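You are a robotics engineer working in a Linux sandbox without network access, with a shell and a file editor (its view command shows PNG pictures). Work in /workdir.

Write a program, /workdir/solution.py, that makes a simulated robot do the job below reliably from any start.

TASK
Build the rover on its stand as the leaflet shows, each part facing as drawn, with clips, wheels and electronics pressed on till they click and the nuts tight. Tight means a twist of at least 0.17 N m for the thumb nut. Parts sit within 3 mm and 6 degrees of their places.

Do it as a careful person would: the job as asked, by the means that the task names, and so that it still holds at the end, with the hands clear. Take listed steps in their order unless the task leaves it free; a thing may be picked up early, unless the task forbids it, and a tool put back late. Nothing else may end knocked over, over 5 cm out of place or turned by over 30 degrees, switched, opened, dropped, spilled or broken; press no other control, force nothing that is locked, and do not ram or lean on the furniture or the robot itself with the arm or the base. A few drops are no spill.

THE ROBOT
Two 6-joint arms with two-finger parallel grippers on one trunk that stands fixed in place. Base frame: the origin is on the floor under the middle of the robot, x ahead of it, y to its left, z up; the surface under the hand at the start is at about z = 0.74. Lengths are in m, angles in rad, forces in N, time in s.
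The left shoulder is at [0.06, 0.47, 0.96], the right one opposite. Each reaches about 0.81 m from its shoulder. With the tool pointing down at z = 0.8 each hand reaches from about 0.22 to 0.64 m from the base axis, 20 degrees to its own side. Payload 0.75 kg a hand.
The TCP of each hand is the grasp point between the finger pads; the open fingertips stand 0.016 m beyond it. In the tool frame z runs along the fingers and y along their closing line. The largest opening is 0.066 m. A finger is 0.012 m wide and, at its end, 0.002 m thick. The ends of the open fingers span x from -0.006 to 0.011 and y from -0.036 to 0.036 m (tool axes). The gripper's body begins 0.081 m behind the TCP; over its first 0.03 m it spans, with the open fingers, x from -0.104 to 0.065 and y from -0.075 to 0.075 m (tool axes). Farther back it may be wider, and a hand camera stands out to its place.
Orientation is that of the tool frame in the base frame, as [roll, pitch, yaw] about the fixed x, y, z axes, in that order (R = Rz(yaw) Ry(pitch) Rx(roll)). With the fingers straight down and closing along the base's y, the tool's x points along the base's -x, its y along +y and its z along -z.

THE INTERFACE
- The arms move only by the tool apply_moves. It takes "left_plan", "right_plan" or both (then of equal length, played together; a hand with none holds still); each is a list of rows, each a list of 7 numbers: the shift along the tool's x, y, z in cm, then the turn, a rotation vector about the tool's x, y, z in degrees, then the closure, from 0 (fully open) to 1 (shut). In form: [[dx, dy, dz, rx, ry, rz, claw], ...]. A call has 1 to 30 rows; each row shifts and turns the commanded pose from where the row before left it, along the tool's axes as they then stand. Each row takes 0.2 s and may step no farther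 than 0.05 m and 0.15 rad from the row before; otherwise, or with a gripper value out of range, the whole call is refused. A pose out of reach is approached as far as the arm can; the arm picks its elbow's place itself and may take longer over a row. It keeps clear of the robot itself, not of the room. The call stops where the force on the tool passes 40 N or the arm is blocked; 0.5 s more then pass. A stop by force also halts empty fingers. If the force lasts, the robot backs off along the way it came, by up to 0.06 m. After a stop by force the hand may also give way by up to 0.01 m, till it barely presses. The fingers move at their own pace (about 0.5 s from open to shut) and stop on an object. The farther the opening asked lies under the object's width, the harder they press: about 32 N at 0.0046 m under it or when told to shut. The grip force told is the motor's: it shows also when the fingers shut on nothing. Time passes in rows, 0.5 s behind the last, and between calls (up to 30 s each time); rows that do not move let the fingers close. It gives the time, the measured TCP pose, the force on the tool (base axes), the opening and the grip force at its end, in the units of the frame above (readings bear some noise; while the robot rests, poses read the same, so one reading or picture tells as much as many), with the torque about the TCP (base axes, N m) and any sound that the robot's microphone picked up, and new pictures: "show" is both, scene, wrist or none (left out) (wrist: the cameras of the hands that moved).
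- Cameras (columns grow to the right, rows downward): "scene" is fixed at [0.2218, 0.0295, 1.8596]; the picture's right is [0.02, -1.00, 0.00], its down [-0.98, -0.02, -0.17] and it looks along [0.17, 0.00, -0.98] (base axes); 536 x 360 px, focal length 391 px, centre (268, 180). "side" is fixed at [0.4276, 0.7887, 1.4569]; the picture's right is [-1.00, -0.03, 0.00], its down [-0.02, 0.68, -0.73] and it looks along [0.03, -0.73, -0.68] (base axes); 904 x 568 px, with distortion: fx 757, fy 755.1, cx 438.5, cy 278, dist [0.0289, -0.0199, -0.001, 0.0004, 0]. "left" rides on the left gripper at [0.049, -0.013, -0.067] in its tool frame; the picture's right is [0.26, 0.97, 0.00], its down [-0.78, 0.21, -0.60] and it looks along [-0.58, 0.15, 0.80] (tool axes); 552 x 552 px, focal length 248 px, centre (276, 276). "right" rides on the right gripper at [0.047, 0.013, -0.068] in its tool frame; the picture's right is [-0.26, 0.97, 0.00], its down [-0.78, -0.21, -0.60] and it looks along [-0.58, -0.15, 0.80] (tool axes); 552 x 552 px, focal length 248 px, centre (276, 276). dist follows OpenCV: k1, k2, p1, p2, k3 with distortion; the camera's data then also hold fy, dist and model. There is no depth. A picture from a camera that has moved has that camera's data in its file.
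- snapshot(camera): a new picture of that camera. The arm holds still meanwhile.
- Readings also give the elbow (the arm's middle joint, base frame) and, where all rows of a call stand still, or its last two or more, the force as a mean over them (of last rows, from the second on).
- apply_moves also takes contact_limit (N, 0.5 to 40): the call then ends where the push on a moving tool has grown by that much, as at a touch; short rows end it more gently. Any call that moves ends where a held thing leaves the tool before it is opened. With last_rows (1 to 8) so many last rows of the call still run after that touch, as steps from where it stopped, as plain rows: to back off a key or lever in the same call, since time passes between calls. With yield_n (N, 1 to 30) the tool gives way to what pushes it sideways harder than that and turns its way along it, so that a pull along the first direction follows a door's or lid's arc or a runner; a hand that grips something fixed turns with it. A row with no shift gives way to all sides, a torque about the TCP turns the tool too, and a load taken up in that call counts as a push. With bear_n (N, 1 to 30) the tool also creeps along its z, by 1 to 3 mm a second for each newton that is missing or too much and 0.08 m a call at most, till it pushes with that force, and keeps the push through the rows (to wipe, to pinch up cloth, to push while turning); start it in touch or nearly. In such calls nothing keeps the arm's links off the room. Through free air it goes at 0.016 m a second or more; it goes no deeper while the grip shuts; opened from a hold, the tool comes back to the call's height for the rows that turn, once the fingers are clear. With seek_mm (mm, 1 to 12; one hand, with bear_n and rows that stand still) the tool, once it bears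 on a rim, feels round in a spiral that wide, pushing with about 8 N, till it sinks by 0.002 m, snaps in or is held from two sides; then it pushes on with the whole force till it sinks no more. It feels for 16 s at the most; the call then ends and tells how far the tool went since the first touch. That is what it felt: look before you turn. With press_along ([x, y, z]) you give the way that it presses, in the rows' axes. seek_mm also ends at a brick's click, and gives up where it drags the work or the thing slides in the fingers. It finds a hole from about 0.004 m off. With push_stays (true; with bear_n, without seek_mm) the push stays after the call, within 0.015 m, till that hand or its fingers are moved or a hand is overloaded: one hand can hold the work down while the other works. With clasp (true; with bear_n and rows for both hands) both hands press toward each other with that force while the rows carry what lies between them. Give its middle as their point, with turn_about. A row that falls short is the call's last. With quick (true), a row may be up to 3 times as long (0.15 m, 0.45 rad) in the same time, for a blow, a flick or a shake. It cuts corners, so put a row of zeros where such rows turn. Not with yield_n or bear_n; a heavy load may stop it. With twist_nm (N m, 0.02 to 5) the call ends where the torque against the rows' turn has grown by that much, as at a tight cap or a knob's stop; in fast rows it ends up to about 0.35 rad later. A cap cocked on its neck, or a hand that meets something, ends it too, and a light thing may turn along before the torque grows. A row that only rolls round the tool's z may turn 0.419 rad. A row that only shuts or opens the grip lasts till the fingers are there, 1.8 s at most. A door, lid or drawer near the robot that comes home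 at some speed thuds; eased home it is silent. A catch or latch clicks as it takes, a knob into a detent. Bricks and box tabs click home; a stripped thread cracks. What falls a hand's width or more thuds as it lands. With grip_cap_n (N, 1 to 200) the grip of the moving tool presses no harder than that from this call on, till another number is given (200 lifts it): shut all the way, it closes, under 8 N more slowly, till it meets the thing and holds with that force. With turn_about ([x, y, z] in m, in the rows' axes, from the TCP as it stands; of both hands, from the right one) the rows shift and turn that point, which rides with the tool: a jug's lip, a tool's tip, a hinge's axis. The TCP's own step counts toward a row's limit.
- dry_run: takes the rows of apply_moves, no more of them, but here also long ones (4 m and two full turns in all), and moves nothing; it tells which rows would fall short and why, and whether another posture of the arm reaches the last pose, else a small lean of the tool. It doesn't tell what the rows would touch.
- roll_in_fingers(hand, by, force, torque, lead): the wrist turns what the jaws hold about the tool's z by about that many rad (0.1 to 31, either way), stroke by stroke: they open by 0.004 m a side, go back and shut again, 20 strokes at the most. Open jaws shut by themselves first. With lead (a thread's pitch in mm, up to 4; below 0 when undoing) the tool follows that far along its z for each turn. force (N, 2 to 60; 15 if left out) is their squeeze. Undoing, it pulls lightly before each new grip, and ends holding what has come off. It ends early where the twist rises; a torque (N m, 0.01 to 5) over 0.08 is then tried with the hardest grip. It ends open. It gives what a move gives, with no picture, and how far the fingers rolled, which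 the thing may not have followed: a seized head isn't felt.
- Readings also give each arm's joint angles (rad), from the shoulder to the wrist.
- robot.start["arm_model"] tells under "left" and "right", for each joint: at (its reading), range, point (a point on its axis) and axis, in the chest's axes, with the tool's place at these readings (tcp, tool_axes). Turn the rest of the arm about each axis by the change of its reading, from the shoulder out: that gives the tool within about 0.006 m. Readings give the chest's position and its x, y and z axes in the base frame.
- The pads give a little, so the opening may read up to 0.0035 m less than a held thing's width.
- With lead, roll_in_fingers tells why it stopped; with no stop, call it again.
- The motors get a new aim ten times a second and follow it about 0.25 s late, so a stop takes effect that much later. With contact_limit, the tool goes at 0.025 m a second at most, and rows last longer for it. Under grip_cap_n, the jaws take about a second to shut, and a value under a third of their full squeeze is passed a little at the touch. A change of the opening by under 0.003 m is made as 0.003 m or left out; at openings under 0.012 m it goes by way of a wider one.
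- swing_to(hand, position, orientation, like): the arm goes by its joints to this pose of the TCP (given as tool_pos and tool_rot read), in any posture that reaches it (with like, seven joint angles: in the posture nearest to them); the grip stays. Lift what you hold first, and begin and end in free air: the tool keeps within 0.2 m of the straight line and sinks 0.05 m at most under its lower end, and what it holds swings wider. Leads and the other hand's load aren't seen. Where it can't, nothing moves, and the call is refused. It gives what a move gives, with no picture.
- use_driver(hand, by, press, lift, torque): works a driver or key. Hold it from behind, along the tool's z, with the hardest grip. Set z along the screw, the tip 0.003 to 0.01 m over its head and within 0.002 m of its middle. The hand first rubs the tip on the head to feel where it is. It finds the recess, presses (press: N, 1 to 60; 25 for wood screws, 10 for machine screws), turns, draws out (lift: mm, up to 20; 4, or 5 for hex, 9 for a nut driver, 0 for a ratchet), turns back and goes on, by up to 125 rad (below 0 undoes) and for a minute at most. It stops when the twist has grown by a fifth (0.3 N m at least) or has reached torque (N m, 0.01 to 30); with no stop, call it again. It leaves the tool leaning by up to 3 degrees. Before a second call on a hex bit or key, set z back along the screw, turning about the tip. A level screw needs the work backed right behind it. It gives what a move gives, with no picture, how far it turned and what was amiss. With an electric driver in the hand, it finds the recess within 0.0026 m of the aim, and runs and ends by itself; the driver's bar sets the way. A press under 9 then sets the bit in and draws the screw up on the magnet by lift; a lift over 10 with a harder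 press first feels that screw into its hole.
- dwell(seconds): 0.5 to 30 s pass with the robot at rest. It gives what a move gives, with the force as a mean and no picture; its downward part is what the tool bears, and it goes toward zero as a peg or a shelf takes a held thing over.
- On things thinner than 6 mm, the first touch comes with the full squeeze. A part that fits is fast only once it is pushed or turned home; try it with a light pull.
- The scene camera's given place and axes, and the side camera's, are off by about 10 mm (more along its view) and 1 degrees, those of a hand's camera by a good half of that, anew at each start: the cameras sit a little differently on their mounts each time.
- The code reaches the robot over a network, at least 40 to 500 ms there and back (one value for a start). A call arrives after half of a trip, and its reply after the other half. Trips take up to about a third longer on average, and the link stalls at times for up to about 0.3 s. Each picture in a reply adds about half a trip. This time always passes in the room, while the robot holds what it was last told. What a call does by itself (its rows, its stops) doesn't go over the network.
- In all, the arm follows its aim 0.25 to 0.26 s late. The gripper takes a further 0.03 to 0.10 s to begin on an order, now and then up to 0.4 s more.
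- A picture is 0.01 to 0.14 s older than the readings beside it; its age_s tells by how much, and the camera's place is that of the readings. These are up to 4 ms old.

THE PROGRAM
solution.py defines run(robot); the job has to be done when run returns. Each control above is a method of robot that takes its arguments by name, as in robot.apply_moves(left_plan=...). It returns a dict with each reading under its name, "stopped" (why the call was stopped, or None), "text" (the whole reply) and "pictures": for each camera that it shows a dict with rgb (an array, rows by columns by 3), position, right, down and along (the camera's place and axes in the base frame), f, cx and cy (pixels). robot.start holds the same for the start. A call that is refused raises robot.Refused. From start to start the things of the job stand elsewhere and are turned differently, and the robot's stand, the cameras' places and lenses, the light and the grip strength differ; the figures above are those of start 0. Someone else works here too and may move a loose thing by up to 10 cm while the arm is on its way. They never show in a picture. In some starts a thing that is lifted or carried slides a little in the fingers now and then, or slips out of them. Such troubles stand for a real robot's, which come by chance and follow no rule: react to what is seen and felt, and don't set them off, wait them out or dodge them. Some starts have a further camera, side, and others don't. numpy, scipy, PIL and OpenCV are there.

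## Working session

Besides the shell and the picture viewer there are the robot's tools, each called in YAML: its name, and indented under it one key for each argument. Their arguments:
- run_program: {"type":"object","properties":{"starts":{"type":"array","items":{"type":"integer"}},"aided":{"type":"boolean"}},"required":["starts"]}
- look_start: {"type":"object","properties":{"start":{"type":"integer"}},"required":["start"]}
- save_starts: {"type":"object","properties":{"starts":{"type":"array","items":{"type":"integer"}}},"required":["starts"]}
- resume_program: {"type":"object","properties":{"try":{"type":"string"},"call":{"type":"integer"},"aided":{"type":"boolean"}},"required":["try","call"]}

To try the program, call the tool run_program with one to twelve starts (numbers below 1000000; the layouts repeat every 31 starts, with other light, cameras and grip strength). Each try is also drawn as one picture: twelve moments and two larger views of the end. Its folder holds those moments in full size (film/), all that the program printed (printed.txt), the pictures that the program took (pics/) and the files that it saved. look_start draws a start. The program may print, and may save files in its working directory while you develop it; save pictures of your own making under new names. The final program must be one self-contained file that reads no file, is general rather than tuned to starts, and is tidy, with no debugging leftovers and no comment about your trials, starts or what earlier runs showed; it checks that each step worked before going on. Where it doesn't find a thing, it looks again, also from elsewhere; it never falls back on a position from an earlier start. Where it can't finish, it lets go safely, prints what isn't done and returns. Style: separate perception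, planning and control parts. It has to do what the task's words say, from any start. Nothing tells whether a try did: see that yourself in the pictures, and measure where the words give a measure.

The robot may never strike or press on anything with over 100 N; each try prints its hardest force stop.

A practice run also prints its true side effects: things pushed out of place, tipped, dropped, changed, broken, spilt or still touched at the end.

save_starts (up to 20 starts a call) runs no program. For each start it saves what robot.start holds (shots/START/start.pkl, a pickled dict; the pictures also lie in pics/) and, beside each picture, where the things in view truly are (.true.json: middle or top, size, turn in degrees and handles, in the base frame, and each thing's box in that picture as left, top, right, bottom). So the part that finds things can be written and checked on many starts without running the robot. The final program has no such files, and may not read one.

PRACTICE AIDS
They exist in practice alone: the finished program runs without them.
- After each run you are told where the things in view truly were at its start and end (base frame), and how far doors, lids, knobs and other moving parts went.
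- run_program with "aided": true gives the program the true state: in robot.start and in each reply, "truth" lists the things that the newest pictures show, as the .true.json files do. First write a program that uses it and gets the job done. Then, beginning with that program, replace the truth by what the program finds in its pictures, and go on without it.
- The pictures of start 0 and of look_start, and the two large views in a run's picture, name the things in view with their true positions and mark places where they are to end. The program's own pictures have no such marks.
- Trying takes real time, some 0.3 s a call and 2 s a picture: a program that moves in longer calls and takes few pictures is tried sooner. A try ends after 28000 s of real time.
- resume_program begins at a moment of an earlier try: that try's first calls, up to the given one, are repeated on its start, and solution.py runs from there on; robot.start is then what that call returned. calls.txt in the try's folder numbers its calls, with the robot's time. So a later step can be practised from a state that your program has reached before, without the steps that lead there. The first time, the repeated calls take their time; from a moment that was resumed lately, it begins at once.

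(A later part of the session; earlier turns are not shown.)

```bash
cd /workdir && cat src/j_build.py src/h_job.py
```

```text
class Builder(Handler):
    """Works through the leaflet."""

    def __init__(self, robot):
        super().__init__(robot)
        self.seats = [seat for step in assembly_steps() for seat in step]
        self.safe, self.clearings = set(), collections.Counter()
        self.searches, self.prepared, self.retired = 0, False, False

    def host_pose(self, kind):
        """Where a host is, or where it will be."""
        seated = [part for part in self.world.of(kind) if not part.loose()]
        seat = next((seat for seat in self.seats if seat.kind is kind), None)
        return seated[0].T if seated else self.host_pose(seat.host) @ seat.T

    def goals(self, seats):
        return [Stop(self.host_pose(seat.host), seat) for seat in seats]

    def filled(self, seat):
        return any(part.seat is seat and part.fast for part in self.world.parts)

    def open_seats(self, kind):
        return [seat for seat in self.seats if seat.kind is kind and not self.filled(seat)]

    def holder(self):
        return next((arm for arm in self.arms if arm.held), None)

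    def put_aside(self, part, keep_out=(), depth=0):
        """Moves a part to a free place from which it can later go to its seat; well away from the rover if there is room."""
        goals, stand = self.goals(self.open_seats(part.kind)), self.world.of(STAND)[0]
        for margin in (40, 0):
            shadow = Thing(rover_shadow(True, margin), stand.T)
            _, visits = plan_transfers(self.world, self.arms, part, goals, aside=True, keep_out=[shadow, *keep_out])
            if visits and not visits[1].blockers:
                break
        if not visits:
            self.rescue(part, depth)
            raise Trouble(f"there was no way to put the {part.kind.name} aside")
        if self.make_way(part, visits[:2], keep_out, depth + 1):
            self.take(visits[0], part)
            self.park(visits[1])

    def rescue(self, part, depth=0):
        """Looks closely at a part for which there is no plan; if it is still there, fetches it to a better place."""
        self.search_around(part.middle(), part)
        for found in self.world.of(part.kind):
            if found.loose() and norm(found.middle() - part.middle()) < 10:
                visits = plan_fetch(self.world, self.arms, found)
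                if visits and self.make_way(found, visits, (), depth + 1):
                    self.fetch(visits[0], found)

    def make_way(self, part, visits, keep_out=(), depth=0):
        """True if nothing is in the way of the visits; otherwise it puts one thing aside."""
        blockers = [blocker for visit in visits for blocker in visit.blockers if blocker is not part]
        if blockers and depth > 2:
            raise Trouble("too many things are in the way")
        if blockers:
            self.put_aside(blockers[0], [*keep_out, *(thing for visit in visits for thing in visit.space(part.kind))], depth)
        return not blockers

    def endangered(self, part):
        """Whether a loose part lies where the rover is to be, or where the hands will hardly get at it in its turn."""
        kinds, stand = [seat.kind for seat in self.seats], self.world.of(STAND)[0]
        earlier = self.seats[:kinds.index(part.kind)]
        if not earlier or norm(part.middle() - stand.middle()) > 260:
            return False
        if clearance(part.solid(), Thing(rover_shadow(len(earlier) >= kinds.index(WHEEL)), stand.T)) < 8:
            return True
        fixed = [thing for thing in self.world.obstacles() if thing.part is None or not thing.part.loose()]
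        rover = [Thing(seat.kind.body, self.host_pose(seat.host) @ seat.T) for seat in earlier if not self.filled(seat)]
        return plan_pinch(self.arms, part, fixed + rover)[0] >= plan_pinch(self.arms, part, fixed)[0] + 1.4

    def clear_stand(self):
        """True if no loose part is endangered by the rover; otherwise it puts one aside, with a few tries to spare."""
        for part in self.world.parts:
            if part.loose() and part not in self.safe and self.clearings[part.kind] < KIT[part.kind] + 3:
                if self.endangered(part):
                    self.clearings[part.kind] += 1
                    self.put_aside(part)
                    return False
                self.safe.add(part)
        return True

    def search_rover(self, kind):
        """Looks whether a missing part has fallen into a seat or lies on the rover."""
        hosts = [part for part in self.world.of(CHASSIS) + self.world.of(DECK) if part.fast]
        if kind not in self.missing() or not hosts:
            return
        top, pictures = hosts[-1], []
        for arm, y in itertools.product(self.arms, (-35, 35)):
            outward = unit((top.middle() - arm.chain.shoulder) * [1, 1, 0])
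            pictures.append(self.view(arm, apply(top.T, (0, y, 15)), 200, unit(0.3 * outward - EZ), y / 50))
        finder = Finder(self.world, [picture for picture in pictures if picture])
        finder.tighten()
        for seat in self.open_seats(kind):
            if seat.host is top.kind or seat.kind is NUT and top.kind is DECK:
                self.find_seated(seat, finder.pictures)
        if kind in self.missing():
            finder.find(kind, 1, top.T[2, 3] - TABLE_Z + np.array([0, 10, 21]))

    def search_dropped(self, kind, spot):
        """Looks for a part that has left the fingers over a place."""
        if norm((spot - self.world.of(STAND)[0].middle())[:2]) < 140:
            self.search_rover(kind)
        if kind in self.missing():
            self.search_around(spot)

    def find_seated(self, seat, pictures):
        """Enters a part that pictures show in a seat. One that sits there well and needs no more counts as fast."""
        part = Part(seat.kind, self.host_pose(seat.host) @ seat.T, seat)
        quality, part.T, share = self.misfit(part, pictures)
        if quality > 0.33 and share < 2 and not any(other.seat is seat for other in self.world.parts):
            part.levels, part.fast = [part.T], seat.fix == "drop" and quality > 0.42 and share < 0.7
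            self.world.parts.append(part)

    def choose(self, seat):
        """The part that is easiest to bring to a seat, and the visits for that. One that sits there amiss comes first."""
        best, goals = (np.inf, [], None), self.goals([seat])
        for part in sorted(self.candidates(seat), key=lambda part: part.middle()[1] * np.sign(seat.T[0, 3])):
            if best[0] > 2 * Transfers.TRANSFER:
                best = min(best, (*plan_transfers(self.world, self.arms, part, goals), part), key=lambda entry: entry[0])
        if not best[1]:
            for part in self.candidates(seat):
                self.rescue(part)
            raise Trouble(f"no {seat.kind.name} could be brought to its seat")
        return best[2], best[1]

    def candidates(self, seat):
        parts = self.world.of(seat.kind)
        return [part for part in parts if part.seat is seat] or [part for part in parts if part.loose()]

    def put(self, visit):
        if visit.stop.seat:
            self.mount(visit)
        else:
            self.park(visit)

    def go_on_with(self, arm, seat):
        """Finds a new way for a part that is still in a hand."""
        load, due = arm.held, arm.held.kind is seat.kind
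        goals = self.goals([seat] if due else self.open_seats(load.kind))
        visits = []
        if not load.absences and not arm.slipped():
            visits = plan_transfers(self.world, self.arms, load, goals, arm, load.refused or not due)[1]
        if visits and not visits[0].blockers:
            self.put(visits[0])
        else:
            self.unload(arm)

    def advance(self, seat):
        """Makes one transfer toward filling a seat."""
        if self.holder():
            return self.go_on_with(self.holder(), seat)
        self.update_map()
        if not self.candidates(seat):
            self.search_rover(seat.kind)
            self.take_stock([seat.kind])
            if not self.candidates(seat):
                raise Trouble(f"no {seat.kind.name} is to be found")
            return
        for part in self.world.parts:
            if part.seat is seat and seat.fix in ("screw", "squeeze"):
                return self.screw(part) if seat.fix == "screw" else self.squeeze(part)
        if self.clear_stand():
            part, visits = self.choose(seat)
            if self.make_way(part, visits):
                if visits[1].stop.seat and part.kind in (CHASSIS, DECK) and part.loose():
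                    self.rehearse(visits[1])
                self.take(visits[0], part)
                self.put(visits[1])

    def recover(self):
        """Gets the empty hands clear after a trouble, and looks for a part that has left the fingers."""
        for arm in self.arms:
            if arm.lost:
                arm.relax()
            if arm.held:
                arm.set_opening(0)
            dropped = arm.held and not arm.gripping() and arm.held.kind
            if dropped:
                arm.held = None
            if arm.held is None and arm.closure == 1:
                arm.set_opening(arm.opening + 10)
                arm.glide(pose(30 * EZ) @ arm.tool())
                arm.set_opening(max(arm.opening, 35))
            if dropped:
                self.search_dropped(dropped, apply(arm.tool(), PAD))

    def persist(self, step, done, patience):
        """Repeats a step till it has done its work, recovering from so many troubles. Returns whether it has."""
        troubled = False
        for _ in range(patience + 20):
            if done() or patience < 0:
                break
            try:
                if troubled:
                    self.recover()
                troubled = False
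                step()
            except (Trouble, self.robot.Refused) as trouble:
                print(f"Trouble: {trouble}")
                note("TROUBLE", trouble)  #D
                troubled, patience = True, patience - 1
            if not troubled: checkpoint(self)  #D
        return done()

    def fill(self, seat):
        return self.persist(lambda: self.advance(seat), lambda: self.filled(seat), 8)

    def prepare(self):
        """Calibrates the arms and maps the table. A nut may lie hidden under the deck till that is taken away."""
        if not self.world.sightings:
            self.searches += 1
            self.get_bearings(self.searches % 2 == 0)
        self.take_stock([*KIT, PEG_PLATE, SOCKET_BLOCK], (0, 1))
        self.take_stock(set(KIT) - {NUT}, (2,))
        self.prepared = True

    def retire(self):
        """Lays down what a hand still holds, and takes both hands away from the table."""
        self.recover()
        if self.holder():
            self.unload(self.holder())
        for arm in self.arms:
            self.go(arm, arm.home)
        self.retired = True

    def work(self):
        """Builds the rover as far as it can, and tells what is not done."""
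        if self.persist(self.prepare, lambda: self.prepared, 3):
            all(self.fill(seat) for seat in self.seats)
        self.persist(self.retire, lambda: self.retired, 2)
        undone = [seat.kind.name for seat in self.seats if not self.filled(seat)]
        print("Not done: " + ", ".join(undone) if undone else "The rover is built.")


def run(robot):
    Builder(robot).work()


# ======================================================================================
# The job
# ======================================================================================

class Station:
    """Both arms and their map: looking and getting about."""

    MOST_SURVEYS = 15

    def __init__(self, robot):
        self.robot = robot
        self.arms = [Arm(robot, hand) for hand in HANDS]
        self.world, self.surveys = World([arm.calibration for arm in self.arms]), 0

    def router(self, arm):
        return Router(arm.chain, arm.bodies(), Room(self.world.obstacles()))

    def go(self, arm, q, **options):
        """Takes an arm to a posture by a free way, after sending the other one home. A hemmed-in hand steps aside first."""
        for other in self.arms:
            if other is not arm and np.abs(other.posture() - other.home).max() > 0.2 and q is not arm.home:
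                self.go(other, other.home)
        router = self.router(arm)
        legs = router.route(arm.posture(), q)
        if legs is None and router.headroom(arm.tool(), 0 * EZ) < 3:
            arm.glide(pose(router.sidestep(arm.tool())) @ arm.tool())
            legs = router.route(arm.posture(), q)
        if legs is None:
            raise Trouble("no free way")
        if not arm.travel(legs, **options):
            raise Trouble("the arm was stopped on its way")

    def view(self, arm, target, distance, direction=-EZ, roll=None):
        """A picture of a point from about that far and that direction, or None if there is no such place."""
        router, cramped = self.router(arm), arm.closure and not arm.held and distance > 170
        for way in (distance, max(distance, 190)):
            for q in viewpoints(arm.chain, arm.calibration.mount(), target, way, direction, arm.posture(), roll)[:60]:
                if router.margin([q], 25) >= 25:
                    self.go(arm, q, **({} if cramped else {"still": 2, "show": "wrist"}))
                    if cramped:
                        arm.set_opening(OPENING, show="wrist")
                    return arm.picture()
        return None

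    def look(self, arm, focus=None, thorough=False):
        """Updates what the hand holds and where the arm is from a new picture. Returns it and the parts' qualities."""
        picture = arm.picture()
        if arm.held:
            arm.held.absences = (arm.held.absences + 1) * (arm.held.follow(picture, self.world.parts) < 0.22)
            if arm.held.absences: note_look(self, arm, picture, focus); note("LOAD UNSEEN")  #D
            if arm.slipped() or arm.held.absences > 1:
                raise Trouble(f"the {arm.held.kind.name} has slipped")
        qualities = self.world.observe(picture, focus, thorough)
        note_look(self, arm, picture, focus)  #D
        return picture, qualities

    def overview(self, by_hand):
        """Pictures of the whole table, from the fixed cameras or from high up with the hands' ones."""
        if by_hand:
            views = [self.view(arm, np.array([520, 0, TABLE_Z]), 480, unit(0.45 * EX - EZ)) for arm in self.arms]
            return [picture for picture in views if picture]
        for arm in self.arms:
            arm.swing(arm.home)
        cameras = [name for name in ("scene", "side") if name in self.robot.start["pictures"]]
        return [Picture(self.robot.snapshot(camera=name)["pictures"][name]) for name in cameras]

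    def get_bearings(self, by_hand):
        """Finds the leaflet and the stand, and calibrates both arms on the stand."""
        pictures = self.overview(by_hand)
        leaflet = self.world.of(LEAFLET)[0] if self.world.of(LEAFLET) else find_leaflet(pictures)
        stand = leaflet and find_stand(pictures, [leaflet])
        if not stand:
            raise Trouble("the leaflet and the stand are not to be seen")
        note("leaflet", leaflet.T[:3, 3], "stand", stand.T[:3, 3])  #D
        self.world.parts = [leaflet, stand]
        self.world.table = np.vstack([stand.middle(), apply(leaflet.T, [(0, -200, 0), (0, 200, 0)])])
        for arm in self.arms:
            outward = unit((stand.middle() - arm.chain.shoulder) * [1, 1, 0])
            aside = np.cross(EZ, outward)
            views = [(260, 0.3, 0, 0), (230, 0.4, 0.5, 1.3), (230, 0.4, -0.5, -1.3), (230, 1.0, 0, 0), (220, 0.7, 0, 2.6)]
            pictures = [self.view(arm, stand.middle(), distance, unit(out * outward + side * aside - EZ), roll)
                        for distance, out, side, roll in views]
            pictures = [picture for picture in pictures if picture]
            arm.calibration.find_fingers(pictures)
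            for picture in pictures:
                picture.screen()
                quality = follow_up(picture, stand, 80, [leaflet])
                note("stand view", round(quality, 2), gap(picture.T, arm.calibration.camera(picture.reading)))  #D
                if quality > 0.4:
                    self.world.register(picture, 2, [stand])
                    self.world.adjust(5)
            if sum(sighting.calibration is arm.calibration for sighting in self.world.sightings) < 2:
                self.world.sightings = []
                raise Trouble("the stand is not where it seemed to be")

    def survey(self, round_number):
        """Pictures of the whole table; later rounds look from nearer and from other sides, and never from the same places."""
        xs, ys, distance = ((290, 450, 600, 720), (70, 270, 470), 290)
        if round_number:
            xs, ys, distance = ((270, 400, 530, 660), (30 + 40 * round_number, 220, 380, 540), 215)
        pictures, shift = [], rot(2.4 * self.surveys * EZ) @ EX * 45 * (self.surveys > 2)
        self.surveys += 1
        for arm in self.arms[::-1]:
            side = np.sign(arm.chain.shoulder[1])
            for row, y in enumerate(ys):
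                for x in xs[::(-1) ** row]:
                    direction = unit([0.35 * bool(round_number), (0, 0.35, -0.35)[round_number] * side, -1])
                    pictures.append(self.view(arm, shift + [x, y * side, TABLE_Z], distance, direction))
        return [picture for picture in pictures if picture]

    def missing(self):
        """How many parts and holders of each kind are not on the map, the large ones first."""
        counts = {kind: KIT.get(kind, 1) - len(self.world.of(kind)) - sum(arm.holds(kind) for arm in self.arms)
                  for kind in sorted([*KIT, *HOLDERS], key=lambda kind: -kind.shape.radius)}
        return {kind: count for kind, count in counts.items() if count > 0}

    def take_stock(self, needed, rounds=(0, 1, 2)):
        """Looks over the table till all parts of the needed kinds are on the map."""
        for round_number in rounds:
            if not set(needed) & set(self.missing()) or self.surveys >= self.MOST_SURVEYS:
                return
            finder = Finder(self.world, self.survey(round_number))
            finder.tighten(reach=6)
            for kind, count in self.missing().items():
                if finder.find(kind, count) and kind in (CHASSIS, DECK, MOTOR):
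                    finder.tighten()
            finder.tighten()

    def nearest_arm(self, point):
        return min(self.arms, key=lambda arm: norm(point - arm.chain.shoulder) + 500 * bool(arm.held))

    def search_around(self, spot, doubted=None):
        """Looks around a place from several sides, and enters what is missing from the map there.

        A doubted part stays on the map only if two of the pictures show it.
        """
        arm, target = self.nearest_arm(spot), np.array([*spot[:2], TABLE_Z])
        outward = unit((target - arm.chain.shoulder) * [1, 1, 0])
        shifts = [70 * rot(a * DEG * EZ) @ outward for a in (0, 120, 240)]
        pictures = [self.view(arm, target + shift, 225, unit(0.45 * outward - shift / 200 - EZ)) for shift in shifts]
        finder = Finder(self.world, [picture for picture in pictures + [self.view(arm, target, 180)] if picture])
        finder.tighten()
        readings = [sighting.reading for sighting in self.world.sightings if sighting.part is doubted]
        if doubted and sum(picture.reading is reading for picture in finder.pictures for reading in readings) < 2:
            self.world.remove(doubted)
        for kind, count in self.missing().items():
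            finder.find(kind, count)
        finder.tighten()

    def check_sides(self, wheel):
        """Looks at a wheel's sides till it is clear which one has the spokes."""
        near, votes = self.nearest_arm(wheel.middle()), 0.0
        sides = sorted((k * wheel.T[:3, 0] * [1, 1, 0] for k in SIDES), key=lambda side: side @ (near.chain.shoulder - wheel.middle()))
        for arm, side in itertools.product(sorted(self.arms, key=lambda arm: arm is not near), sides):
            picture = abs(votes) < 0.9 and self.view(arm, wheel.middle(), 180, unit(side - EZ))
            if picture and self.world.observe(picture, wheel, True).get(wheel, 0) > 0.4:
                votes += spoked_side(wheel, picture)
        if votes < 0:
            self.world.moved(wheel, wheel.T @ spin(np.pi * EZ))
        wheel.checked = True

    def update_map(self):
        """Finds again the parts that are not fast and that pictures no longer show in their places. Checks loose wheels."""
        for part in list(self.world.parts):
            if part.kind in KIT and not part.fast and part.absences >= 3:
                self.search_around(part.middle(), part)
        for wheel in self.world.of(WHEEL):
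            if wheel.loose() and not wheel.checked:
                self.check_sides(wheel)
```

```bash
cd /workdir && cat src/d_map.py
```

```text
# ======================================================================================
# Perception: the map of the table, and the arms' calibration against it
# ======================================================================================

def soften(information, covariance):
    """Information that is left when a further error is added."""
    return np.linalg.solve(np.eye(6) + information @ covariance, information)


class Calibration:
    """What parts one arm's readings from the truth: joint offsets, bending under weight and the camera's mount."""

    SPREAD = np.r_[np.array([1.2, 1.2, 1.2, 2, 2, 3.5]) * DEG, 1e-6, 0.0015, 0.003, 0.01, 0.015, 1e-6,
                   [7] * 3, [0.7 * DEG] * 3]
    LOCAL_SPREAD = np.array([1.2, 1.2, 1.5, 3, 3, 4]) / 1000

    def __init__(self, chain, mount):
        self.chain, self.first_mount = chain, mount
        self.values, self.prior = np.zeros(18), np.diag(self.SPREAD ** -2)
        self.local, self.local_doubt, self.locality = np.zeros(6), np.diag(self.LOCAL_SPREAD ** 2), np.zeros(6)

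    def nearness(self, q):
        """How much the local offsets, which come from the last pictures, still say about a posture."""
        return np.exp(-(((q - self.locality) / [0.5, 0.5, 0.5, 1.2, 1.0, 2.0]) ** 2).sum(-1, keepdims=True))

    def error(self, q, local=True):
        return self.values[:6] + self.values[6:12] * self.chain.links(q)[2] + local * self.nearness(q) * self.local

    def true(self, reading):
        return reading + self.error(reading)

    def reading(self, q):
        return q - self.error(q - self.values[:6])

    def mount(self):
        return twist(self.values[12:], FINGERTIP) @ self.first_mount

    def camera(self, reading):
        return self.chain.tool(self.true(reading)) @ self.mount()

    def slopes(self, readings, points):
        """How points that ride with the camera move and turn with each value."""
        origins, axes, torque, T = self.chain.links(readings + self.error(readings, local=False))
        joints = carried_along(points[:, None], origins, axes)
        tool_axes, tip = T[:, :3, :3].transpose(0, 2, 1), T[:, :3, :3] @ FINGERTIP + T[:, :3, 3]
        shifts = np.concatenate([tool_axes, 0 * tool_axes], -1)
        slopes = [joints, joints * torque[..., None], shifts, carried_along(points[:, None], tip[:, None], tool_axes)]
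        return T @ self.mount(), np.concatenate(slopes, 1).transpose(0, 2, 1)

    def localise(self, reading, terms):
        """Updates the local offsets by the slopes, weights and misses of one picture's sightings."""
        kept = 0.93 * self.nearness(reading)
        information = np.linalg.inv(kept ** 2 * self.local_doubt + (1 - kept ** 2) * np.diag(self.LOCAL_SPREAD ** 2))
        pull = information @ (kept * self.local)
        for slope, weights, miss in terms:
            information, pull = information + slope.T @ weights @ slope, pull + slope.T @ weights @ miss
        self.local_doubt, self.locality = np.linalg.inv(information), reading
        self.local = self.local_doubt @ pull

    def find_fingers(self, pictures):
        """Takes the camera's mount from where the open fingers show, against the background of several pictures."""
        view = copy.copy(pictures[0])
        view.levels, view.hidden = np.mean([p.levels for p in pictures], 0).astype(np.uint16), 0 * view.hidden
        fingers, fits = Thing(finger_shape(OPENING), np.eye(4)), []
        for depth in (-12, -6, 0, 6, 12):
            view.T = self.first_mount
            for _, T in match_poses(view, fingers.shape, [pose(view.T[:3, 2] * depth)], 20, level=False):
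                view.T = inv(T) @ self.first_mount
                fit = Fit([(view, fingers)], [Tie(view, 7, 0.6 * DEG)]).run(8)
                fits.append((fit.quality(fingers)[0], view.T, fit.information))
        quality, self.first_mount, information = max(fits, key=lambda entry: entry[0])
        note("fingers", round(quality, 2), self.first_mount[:3, 3])  #D
        L = lever(self.first_mount[:3, 3] - FINGERTIP)
        self.prior[12:, 12:] = soften(L.T @ information @ L, np.diag(np.repeat([0.3, 0.4 * DEG], 3) ** 2))


class WristPicture(Picture):
    """A picture from a hand's camera, with the fingers left out."""

    def __init__(self, data, calibration, reading, opening, holding):
        super().__init__(data)
        self.calibration, self.reading, self.opening, self.holding = calibration, reading, opening, holding
        self.screen()

    def place(self):
        self.T = self.calibration.camera(self.reading)

    def screen(self):
        self.place()
        tool = inv(self.calibration.mount())
        joints = self.calibration.chain.links(self.calibration.true(self.reading))[0][1:4]
        limbs = [Thing(limb_shape(), pose(a, turn_onto(EZ, b - a))) for a, b in zip(joints, joints[1:])]
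        self.hidden = self.cover([Thing(finger_root_shape(self.opening), self.T @ tool), *limbs], 10)
        if self.holding:
            self.riders = [Thing(finger_shape(self.opening, 0.7), tool)]
        else:
            self.hidden |= self.cover([Thing(finger_shape(self.opening, 0.7), self.T @ tool)], 2)


class Part(Thing):
    """A thing of a known kind. seat: where it sits on the rover; levels: poses that tell its height and lean there."""

    def __init__(self, kind, T, seat=None, levels=None):
        super().__init__(kind.shape, T)
        self.kind, self.body, self.seat, self.levels = kind, kind.body, seat, levels
        self.absences, self.fast, self.checked, self.turned = 0, False, False, 0.0

    def middle(self):
        return apply(self.T, self.shape.centre)

    def loose(self):
        return self.kind in KIT and self.seat is None

    def solid(self):
        return Thing(self.body, self.T, self)


class Load(Part):
    """A part in a hand. Its poses are in the tool's frame; the anchor is where it was when last it moved there."""

    def __init__(self, kind, T, grip, width):
        """grip: the tool's pose in the part's frame with the pinched faces flat between the fingers."""
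        super().__init__(kind, T)
        self.anchor, self.pinch, self.across, self.width = self.T, apply(grip, PAD), grip[:3, 1], width
        self.refused = False

    def settle(self, picture, others):
        """Takes its pose from a picture in which the fingers have just shut on it where it lay."""
        tool = picture.T @ inv(picture.calibration.mount())
        centred = pose((0, -apply(self.T, self.pinch)[1], 0)) @ self.T
        results = []
        for T in (centred, spin(self.squaring(), PAD) @ centred):
            thing = Thing(self.shape, tool @ T)
            ties = [Tie(thing, (1.5, 1.5, 0.4), np.array([1, 1, 4]) * DEG, at=pose(apply(tool, PAD)))]
            results.append((Fit([(picture, thing)], ties, others).run(8, 500).quality(thing)[0], inv(tool) @ thing.T))
        quality, T = max(results, key=lambda entry: entry[0])
        note("settle", round(quality, 2), gap(self.T, T) * [1, 1, 1, 57, 57, 57], "pinch at", apply(T, self.pinch))  #D
        self.T = self.anchor = T

    def squaring(self):
        """The turn by which the fingers bring the pinched faces flat against themselves."""
        return rotvec(turn_onto(self.T[:3, :3] @ self.across, EY))

    def follow(self, picture, others):
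        """Takes its pose from a picture, allowing for a slip. Returns how well the picture bears it out."""
        tool = picture.T @ inv(picture.calibration.mount())

        def fit(T, shift, turn, reach):
            thing = Thing(self.shape, tool @ T)
            ties = [Tie(thing, shift, np.array(turn) * DEG, at=tool @ pose(PAD))]
            return Fit([(picture, thing)], ties, others).run(reach, 500).outlines[0]

        firm, slipped = fit(self.anchor, 0.3, 0.4, 3), fit(self.anchor, (3, 0.5, 3), (1.5, 8, 1.5), 10)
        if max(firm.quality(), slipped.quality()) < 0.4:
            tries = [pose(shift) @ spin(angle * DEG * EY, PAD) @ self.anchor
                     for angle in (-24, -12, 0, 12, 24) for shift in (0 * EZ, 5 * EZ)]
            slipped = max([slipped] + [fit(T, (4, 0.5, 4), (2, 8, 2), 12) for T in tries], key=Outline.quality)
        outline = slipped if slipped.outdoes(firm) else firm
        self.T = inv(tool) @ outline.thing.T
        if outline is slipped:
            note("SLIP", gap(self.anchor, self.T) * [1, 1, 1, 57, 57, 57], round(firm.quality(), 2), round(outline.quality(), 2), round(firm.support().sum()), round(outline.support().sum()))  #D
            self.anchor = self.T
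        note("load", self.kind.name, round(outline.quality(), 2), gap(self.anchor, self.T) * [1, 1, 1, 57, 57, 57], "free", gap(self.anchor, inv(tool) @ slipped.thing.T) * [1, 1, 1, 57, 57, 57], round(slipped.quality(), 2))  #D
        picture.riders.append(Thing(self.body, inv(picture.calibration.mount()) @ self.T))
        return outline.quality()


class Sighting:
    """Where one picture shows a part, relative to the camera."""

    def __init__(self, outline, part):
        picture = outline.picture
        self.calibration, self.reading, self.part = picture.calibration, picture.reading, part
        self.seen, information = outline.evidence()
        ray = inv(self.seen)[:3, 3] - part.shape.centre
        extent = np.ptp(picture.project(outline.points()), axis=0).mean() + 1
        floor = np.diag(np.repeat([0.2 + 0.001 * norm(ray), 0.2 * DEG + 0.3 / extent], 3) ** 2)
        floor[:3, :3] += np.outer(ray, ray) * (0.5 / extent + 0.01 * (part.kind is WHEEL)) ** 2
        if part.kind.axle is not None:
            floor[3:, 3:] += 1e4 * np.outer(part.kind.axle, part.kind.axle)
        self.information = soften(information, floor)

    def repeated_by(self, picture, within=0.15):
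        return picture.calibration is self.calibration and np.abs(picture.reading - self.reading).max() < within


class World:
    """What stands where, as far as the pictures have told."""

    def __init__(self, calibrations):
        self.calibrations, self.sightings = calibrations, []
        self.parts, self.clutter, self.table = [], [Thing(trunk_shape(), np.eye(4))], np.zeros((0, 3))
        self.around_deck, self.disturbed = [], set()

    def of(self, kind):
        return [part for part in self.parts if part.kind is kind]

    def add(self, part):
        """Enters a part that was found. The table reaches at least that far; a cradle under it will stay, but none is in it."""
        self.parts.append(part)
        self.clutter[1:] = [cradle for cradle in self.clutter[1:] if clearance(cradle, part.solid()) > -4]
        self.table = np.vstack([self.table, part.middle()])
        footing = pose((*part.T[:2, 3], TABLE_Z), rot(np.arctan2(part.T[1, 0], part.T[0, 0]) * EZ))
        if part.kind.cradle and abs(part.T[2, 3] - part.kind.perches[0][2, 3]) < 2.5:
            self.clutter.append(Thing(part.kind.cradle, footing))
        if part.kind is DECK and not self.around_deck:
            self.around_deck.append(Thing(Shape([(slab(100, 130, 60, (0, 15)), "wood")], 8), footing))

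    def unsafe(self):
        """Where nothing should be put down: around the rover, and where the deck's rest may lie hidden."""
        return [Thing(rover_shadow(True), self.of(STAND)[0].T)] + self.around_deck * (not self.of(DECK_REST))

    def remove(self, part):
        self.parts.remove(part)
        self.disturbed.add(part.kind)

    def moved(self, part, T):
        """Gives a part a new pose; its earlier sightings stay with the old one."""
        ghost = copy.copy(part)
        for sighting in self.sightings:
            sighting.part = ghost if sighting.part is part else sighting.part
        part.T, part.absences = T, 0

    def obstacles(self, without=None, clutter=True):
        return [part.solid() for part in self.parts if part is not without] + self.clutter * clutter

    def register(self, picture, reach=4, parts=None, slack=1.0):
        """Sets a picture's camera by the known parts in it, and notes where it shows them. Returns their qualities."""
        parts = [part for part in (self.parts if parts is None else parts)
                 if picture.share_seen(part) > 0.15 and norm(part.middle() - picture.T[:3, 3]) < 12 * part.shape.radius + 200]
        stand_ins = [Thing(part.shape, part.T) for part in parts]
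        ties = [Tie(picture, 2 * slack, 0.4 * DEG * slack)] + [Tie(thing, slack, slack * DEG) for thing in stand_ins]
        others = [part for part in self.parts if part not in parts]
        fit = Fit([(picture, thing) for thing in stand_ins], ties, others).run(reach, 400)
        qualities = {}
        for part, outline in zip(parts, fit.outlines):
            if outline.weight.sum() > 6:
                qualities[part] = outline.quality()
                if qualities[part] > 0.4:
                    self.sightings = [s for s in self.sightings if not (s.part is part and s.repeated_by(picture))]
                    self.sightings.append(Sighting(outline, part))
                    part.absences = 0
                elif qualities[part] < 0.2 and outline.weight.sum() > 15:
                    part.absences += 1
        return qualities

    def observe(self, picture, focus, thorough):
        """Corrects the arm's pose by a picture, going mainly by one part; if thorough, also the whole map."""
        qualities = self.register(picture)
        if thorough:
            self.adjust(1)
        sightings = [sighting for sighting in self.sightings if sighting.reading is picture.reading]
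        if qualities.get(focus, 0) <= 0.4:
            sightings += [sighting for sighting in self.sightings if sighting.part is focus and sighting.repeated_by(picture, 0.25)]
        doubt = np.diag(np.repeat([0.5, 0.5 * DEG], 3) ** 2)
        picture.calibration.localise(picture.reading, [
            (-slope[:, :6], weights if part is focus else soften(weights, doubt), miss)
            for part, slope, weights, miss in self.terms(sightings, 6.0)])
        picture.place()
        note("observe", " ".join(f"{'*' * (s.part is focus)}{s.part.kind.name[:5]}:{qualities.get(s.part, 0):.2f}({s.miss[0]:.1f},{s.miss[1]:.1f},{s.miss[2]:.1f})" for s in sightings), "low", [(p.kind.name[:5], round(q, 2)) for p, q in qualities.items() if q <= 0.4], "local", picture.calibration.local * 1000)  #D
        return qualities

    def tipped(self, picture):
        """Whether a picture shows the chassis tipped over an edge of the stand."""
        chassis, outlines = self.of(CHASSIS)[0], []
        others = [part for part in self.parts if part is not chassis]
        for T in [np.eye(4)] + [spin(angle * DEG * axis, edge) for edge, axis in STAND_EDGES for angle in (4, 8, 13)]:
            trial = Thing(chassis.shape, chassis.T @ T)
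            outlines += Fit([(picture, trial)], [Tie(trial, 1.5, 2 * DEG)], others).run(5, 400).outlines
        best = max(outlines, key=lambda outline: outline.support().sum())
        note("tipped", round(angle_between(best.thing.T[:3, 2], chassis.T[:3, 2]) / DEG, 1), round(best.quality(), 2))  #D
        return best.quality() > 0.3 and angle_between(best.thing.T[:3, 2], chassis.T[:3, 2]) > 1.8 * DEG

    def adjust(self, rounds=3):
        """Finds the calibrations and the parts' poses that agree best with all sightings."""
        parts = list(dict.fromkeys(sighting.part for sighting in self.sightings))
        first = 18 * len(self.calibrations)
        slots = {part: first + 6 * k + np.arange(6) for k, part in enumerate(parts)}
        for turn in range(rounds):
            leniency = 4.0 * 3 ** (rounds - 1 - turn)
            information, pull = np.zeros((first + 6 * len(parts),) * 2), np.zeros(first + 6 * len(parts))
            for number, calibration in enumerate(self.calibrations):
                own = 18 * number + np.arange(18)
                information[np.ix_(own, own)] += calibration.prior
                pull[own] -= calibration.prior @ calibration.values
                sightings = [sighting for sighting in self.sightings if sighting.calibration is calibration]
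                for part, slope, weights, miss in self.terms(sightings, leniency):
                    index = np.r_[own, slots[part]]
                    information[np.ix_(index, index)] += slope.T @ weights @ slope
                    pull[index] -= slope.T @ weights @ miss
            for part, index in slots.items():
                weights, miss = self.lying(part, leniency)
                information[index, index] += weights + np.repeat([30.0, 0.3], 3) ** -2
                pull[index] += weights * miss
            change = np.linalg.solve(information, pull)
            for number, calibration in enumerate(self.calibrations):
                calibration.values = calibration.values + change[18 * number:18 * number + 18]
            for part, index in slots.items():
                part.T = twist(change[index], part.T[:3, 3]) @ part.T
                if part.kind.grounded(part.T)[2, 3] > part.T[2, 3] + 1:
                    part.T = part.kind.settled(part.T)

    @staticmethod
    def terms(sightings, leniency):
        """For each of some sightings by one arm: its part, and the slope, weights and size of its miss."""
        if not sightings:
            return
        cameras, slopes = sightings[0].calibration.slopes(np.array([s.reading for s in sightings]),
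                                                          np.array([s.part.T[:3, 3] for s in sightings]))
        for sighting, camera, slope in zip(sightings, cameras, slopes):
            seen = camera @ sighting.seen
            T = sighting.part.T if sighting.part.kind.axle is None else sighting.part.kind.nearest(sighting.part.T, seen)
            axes = np.kron(np.eye(2), seen[:3, :3])
            miss, weights = gap(seen, T), axes @ sighting.information @ axes.T
            sighting.miss, sighting.chi = miss, miss @ weights @ miss  #D
            yield sighting.part, np.c_[-slope, np.eye(6)], weights / (1 + miss @ weights @ miss / leniency ** 2), miss

    @staticmethod
    def lying(part, leniency):
        """Weights and misses of a part's height and lean, if it seems to lie flat."""
        miss = gap(part.T, part.kind.settled(part.T, part.levels))
        weights = np.array([0, 0, 0.3 ** -2, (0.2 * DEG) ** -2, (0.2 * DEG) ** -2, 0])
        if part.kind not in (STAND, LEAFLET):
            weights = weights / (1 + weights @ miss ** 2 / (1.5 * leniency) ** 2) ** 2
        return weights, miss
```

```bash
cd /workdir && cat src/g_control.py
```

```text
# ======================================================================================
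# Control: one arm
# ======================================================================================

class Trouble(Exception):
    """A step did not go as planned."""


class Arm:
    """Moves one arm by its joints, allowing for their give and friction. Poses and postures are true ones.

    failures: the tool's poses in which a grasp or a fitting went wrong.
    """

    STIFFNESS = np.array([45.0, 250, 230, 12, 115, 12])
    SAG = np.array([0, 2.85, 2.0, 0, 4.0, 0]) / 1000
    FRICTION = np.array([2.0, 3.5, 3.0, 1.0, 1.0, 2.0]) / 1000
    LOAD_FRICTION = np.array([0, 1.35, 0.2, 0, 0, 0]) / 1000
    DEADBAND = np.array([0.25, 0.5, 0.5, 1.0, 1.0, 2.0]) / 1000

    def __init__(self, robot, hand):
        self.robot, self.hand, side = robot, hand, 1 if hand == "left" else -1
        self.signs = np.array([-side, 1, 1, -side, 1, -side])
        self.chain = Chain((60, 470 * side, 960))
        self.home = np.array([0.35 * side, -0.5, 2.2, 0, 1.4, 0])
        self.closure, self.bias, self.held, self.sounds, self.failures = 0.0, np.eye(4), None, "", []
        self.read(robot.start)
        mount = inv(self.chain.tool(self.reading)) @ Picture(robot.start["pictures"][hand]).T
        self.calibration = Calibration(self.chain, mount)
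        self.restart(self.reading, True)

    def restart(self, command, lost):
        """Takes a posture for the robot's own aim. lost: whether that is only a guess."""
        self.aim, self.command, self.told, self.lost = self.reading, command, self.chain.tool(command), lost

    def read(self, reply):
        """Takes over a reply's readings; the tool's pose sharpens the joint angles."""
        q = np.array(reply[self.hand + "_joint angles"])[[0, 1, 3, 4, 5, 6]] * self.signs
        told = pose(np.array(reply[self.hand + "_tool_pos"]) * 1000,
                    Rotation.from_euler("xyz", reply[self.hand + "_tool_rot"]).as_matrix())
        origins, axes, _, T = self.chain.links(q)
        weights = np.repeat([1 / 0.08, 1 / 0.001], 3)
        slope = carried_along(T[:3, 3], origins, axes).T * weights[:, None]
        self.reading = q + np.linalg.solve(slope.T @ slope + np.eye(6) / 0.001 ** 2, slope.T @ (gap(T, told) * weights))
        self.opening, self.twist = reply[self.hand + "_width"] * 1000, reply[self.hand + "_torque"][2]
        self.force = np.array(reply.get(self.hand + "_mean force") or reply[self.hand + "_ft_force"])
        self.reply, self.sounds = reply, self.sounds + str(reply.get("heard") or "")
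        if reply.get('heard'): note('HEARD', reply['heard'])  #D

    def posture(self):
        return self.calibration.true(self.reading)

    def tool(self):
        return self.chain.tool(self.posture())

    def clicked(self):
        """Whether the last thing heard was a part snapping in, and not one popping off."""
        return self.sounds.rfind("snap") > self.sounds.rfind("pop")

    def gripping(self):
        """Whether the fingers are shut on something."""
        return self.closure == 1 and self.opening > 2.5

    def slipped(self):
        """Whether the fingers no longer have their load by the faces by which they lifted it."""
        return not self.gripping() or abs(self.opening - self.held.width) > 4

    def lead(self, q, way):
        """How far the command has to lie beyond a posture that is reached in this direction."""
        torque = self.chain.links(q)[2]
        drag = way * (self.FRICTION + self.LOAD_FRICTION * np.abs(torque))
        return drag - self.SAG * torque

    def swing(self, command):
        """Sets the robot's own aim outright. Only in free air."""
        T = self.chain.tool(command)
        self.read(self.robot.swing_to(hand=self.hand, position=(T[:3, 3] / 1000).tolist(),
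                                      orientation=Rotation.from_matrix(T[:3, :3]).as_euler("xyz").tolist(),
                                      like=np.insert(command * self.signs, 2, 0).tolist()))
        self.restart(command, False)

    def spaced(self, commands):
        """Commanded postures, with more between them where a row would be too long."""
        spaced, last = [], self.command
        for command in commands:
            for count in itertools.count(1):
                postures = last + (command - last) * np.linspace(0, 1, count + 1)[:, None]
                poses = self.chain.tool(postures)
                steps = np.array([gap(np.eye(4), inv(a) @ b) for a, b in zip(poses, poses[1:])])
                if np.linalg.norm(steps[:, :3], axis=1).max() < 48 and np.linalg.norm(steps[:, 3:], axis=1).max() < 0.145:
                    break
            spaced, last = spaced + list(postures[1:]), command
        return spaced

    def row(self, command):
        """The next row, toward a commanded posture. Rows count to two decimals; the rest goes into later ones."""
        step = gap(np.eye(4), inv(self.told) @ self.chain.tool(command))
        shift, turn = np.round(step[:3] / 10, 2), np.round(step[3:] / DEG, 2)
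        self.command, self.told = command, self.told @ pose(shift * 10, rot(turn * DEG))
        return [float(value) for value in (*shift, *turn, self.closure)]

    def send(self, commands, **options):
        """Plays commanded postures. Returns False if the robot stopped or fell short."""
        commands = self.spaced(commands)
        while commands:
            count = 30 if len(commands) > 34 else len(commands) if len(commands) <= 30 else len(commands) - 5
            rows, commands = [self.row(command) for command in commands[:count]], commands[count:]
            reply = self.robot.apply_moves(**{self.hand + "_plan": rows}, **({} if commands else options))
            self.read(reply)
            if reply["stopped"] or "out of reach" in reply["text"] or "would meet" in reply["text"]:
                note("STOPPED", self.hand, reply["stopped"] or reply["text"][:300].replace("\n", " "))  #D
                self.restart(self.reading + self.lead(self.reading, 0) / 2, True)
                return False
        return True

    def follow(self, path, still=0, push=None, **options):
        """Goes through postures, a row for each. push: a force (N) at the fingertips that swells meanwhile, then ends."""
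        command, commands = self.command, []
        for goal in self.calibration.reading(np.array(path)):
            way = np.where(np.abs(goal - self.aim) > self.DEADBAND, np.sign(goal - self.aim), 0)
            self.aim = np.where(way, goal, self.aim)
            low, high = self.aim + self.lead(self.aim, -1), self.aim + self.lead(self.aim, 1)
            command = np.where(way < 0, low, np.where(way > 0, high, np.clip(command, low, high)))
            commands.append(command)
        if push is not None:
            origins, axes, _, T = self.chain.links(self.aim)
            torque = carried_along(apply(T, FINGERTIP), origins, axes)[:, :3] @ push / 1000
            shares = np.r_[0, 0.35, 0.7, np.ones(len(commands) + 3), 0.5, 0]
            commands = list(commands + [command] * 8 + np.outer(shares, torque / self.STIFFNESS))
        return self.send(commands + commands[-1:] * still, **options)

    def paced(self, leg, speed):
        """Postures along a leg, a row apart, that start and end gently. Speed: mm a row."""
        leg = np.array(leg)
        fine = np.vstack([leg[:1]] + [sweep(a, b, 40)[1:] for a, b in zip(leg, leg[1:])])
        poses = self.chain.tool(fine)
        steps = np.array([gap(a, b) for a, b in zip(poses, poses[1:])])
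        lengths = np.maximum(np.linalg.norm(steps[:, :3], axis=1) / speed, np.linalg.norm(steps[:, 3:], axis=1) / 0.14)
        marks = np.r_[0, np.cumsum(np.maximum(lengths, np.abs(np.diff(fine, axis=0)).max(1) / 0.2) + 1e-9)]
        count = int(np.ceil(marks[-1] + 1.5))
        pace = np.minimum(1, 0.25 + 0.4 * np.minimum(np.arange(count), np.arange(count)[::-1]))
        at = np.cumsum(pace) / pace.sum() * marks[-1]
        return [np.array([np.interp(mark, marks, column) for column in fine.T]) for mark in at]

    def travel(self, legs, **options):
        if self.lost:
            with contextlib.suppress(self.robot.Refused):
                self.swing(self.reading + self.lead(self.reading, 0))
        self.bias = np.eye(4)
        return self.follow([q for leg in legs for q in self.paced(leg, 40)], **options)

    def glide(self, *poses, step=4.0, turn=0.05, still=2, **options):
        """Moves the tool straight from one nearby pose to the next, by about a step a row."""
        if not self.follow(self.line(poses, step, turn), still, **options):
            raise Trouble("the arm was stopped")

    def wind(self, poses, twist_nm):
        """Turns the tool through nearby poses. Returns whether the twist rose by so much that it ended there."""
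        if self.follow(self.line(poses, 4.0, 0.15), twist_nm=twist_nm):
            return False
        if "torque grew" not in str(self.reply["stopped"]):
            raise Trouble("the arm was stopped")
        self.relax()
        return True

    def line(self, poses, step, turn):
        first = self.calibration.true(self.aim)
        stops, path = [self.chain.tool(first)] + [self.bias @ T for T in poses], []
        for start, end in zip(stops, stops[1:]):
            miss = gap(start, end)
            count = int(max(norm(miss[:3]) / step, norm(miss[3:]) / turn)) + 1
            path += [blend(start, end, share) for share in np.linspace(0, 1, count + 1)[1:]]
        q = self.chain.solve(np.array(path))
        q[:, [3, 5]] = np.unwrap(np.vstack([first, q])[:, [3, 5]], axis=0)[1:]
        return np.clip(q, self.chain.LOW - 0.01, self.chain.HIGH + 0.01)

    def learn(self, point):
        """Allows from now on for how far the tool, at one of its points, fell short of its aim."""
        wanted = inv(self.bias) @ self.chain.tool(self.calibration.true(self.aim)) @ pose(point)
        miss = gap(self.tool() @ pose(point), wanted)
        self.bias = twist(miss * np.repeat([0.65, 0.5], 3), wanted[:3, 3]) @ self.bias

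    def close_in(self, T, point, way, distances, **options):
        """Nears a pose in short steps through free air, each of which corrects the next."""
        for distance in distances:
            self.glide(pose(-way * distance) @ T, **(options if distance == distances[-1] else {}))
            self.learn(point)

    def miss(self, T):
        """The way from the finger pads to where they would be in a pose."""
        return apply(T, PAD) - apply(self.tool(), PAD)

    def reach_in(self, T, distances):
        """Lowers the open fingers into a pose. If something keeps them from it, they rise again."""
        self.close_in(T, PAD, -EZ, distances)
        note("reached", apply(T, PAD) - apply(self.tool(), PAD))  #D
        if -6 < self.miss(T)[2] < -3:
            self.close_in(T, PAD, -EZ, [0])
            note("corrected", apply(T, PAD) - apply(self.tool(), PAD))  #D
        if norm(self.miss(T)) > 6:
            self.failures.append(T)
            self.relax()
            self.glide(pose(30 * EZ) @ self.tool())
            raise Trouble("the open fingers meet something")

    def relax(self):
        """Takes back any push."""
        self.aim = self.reading
        self.send([self.reading + self.lead(self.reading, 0)] * 2)

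    def set_opening(self, opening, **options):
        self.closure = float(np.clip(1 - opening / OPENING, 0, 1))
        self.send([self.command] * 2, **options)
        note("opening", opening, round(self.opening, 1), self.reply[self.hand + "_gripper_force"])  #D

    def picture(self):
        """The picture that came with the last move, or a new one."""
        data = (self.reply.get("pictures") or {}).get(self.hand) if self.reply is not self.robot.start else None
        if data is None:
            self.send([self.command] * 2, show="wrist")
            data = self.reply["pictures"].get(self.hand) or self.robot.snapshot(camera=self.hand)["pictures"][self.hand]
        self.reply = {**self.reply, "pictures": None}
        return WristPicture(data, self.calibration, self.reading, self.opening, self.held is not None)

    def holds(self, kind):
        return self.held is not None and self.held.kind is kind

    def bodies(self):
        """The gripper and its load, in the tool's frame."""
        gripper = Thing(gripper_shape(self.hand, round(self.opening)), np.eye(4))
        return [gripper] + ([Thing(self.held.body, self.held.T)] if self.held else [])
```

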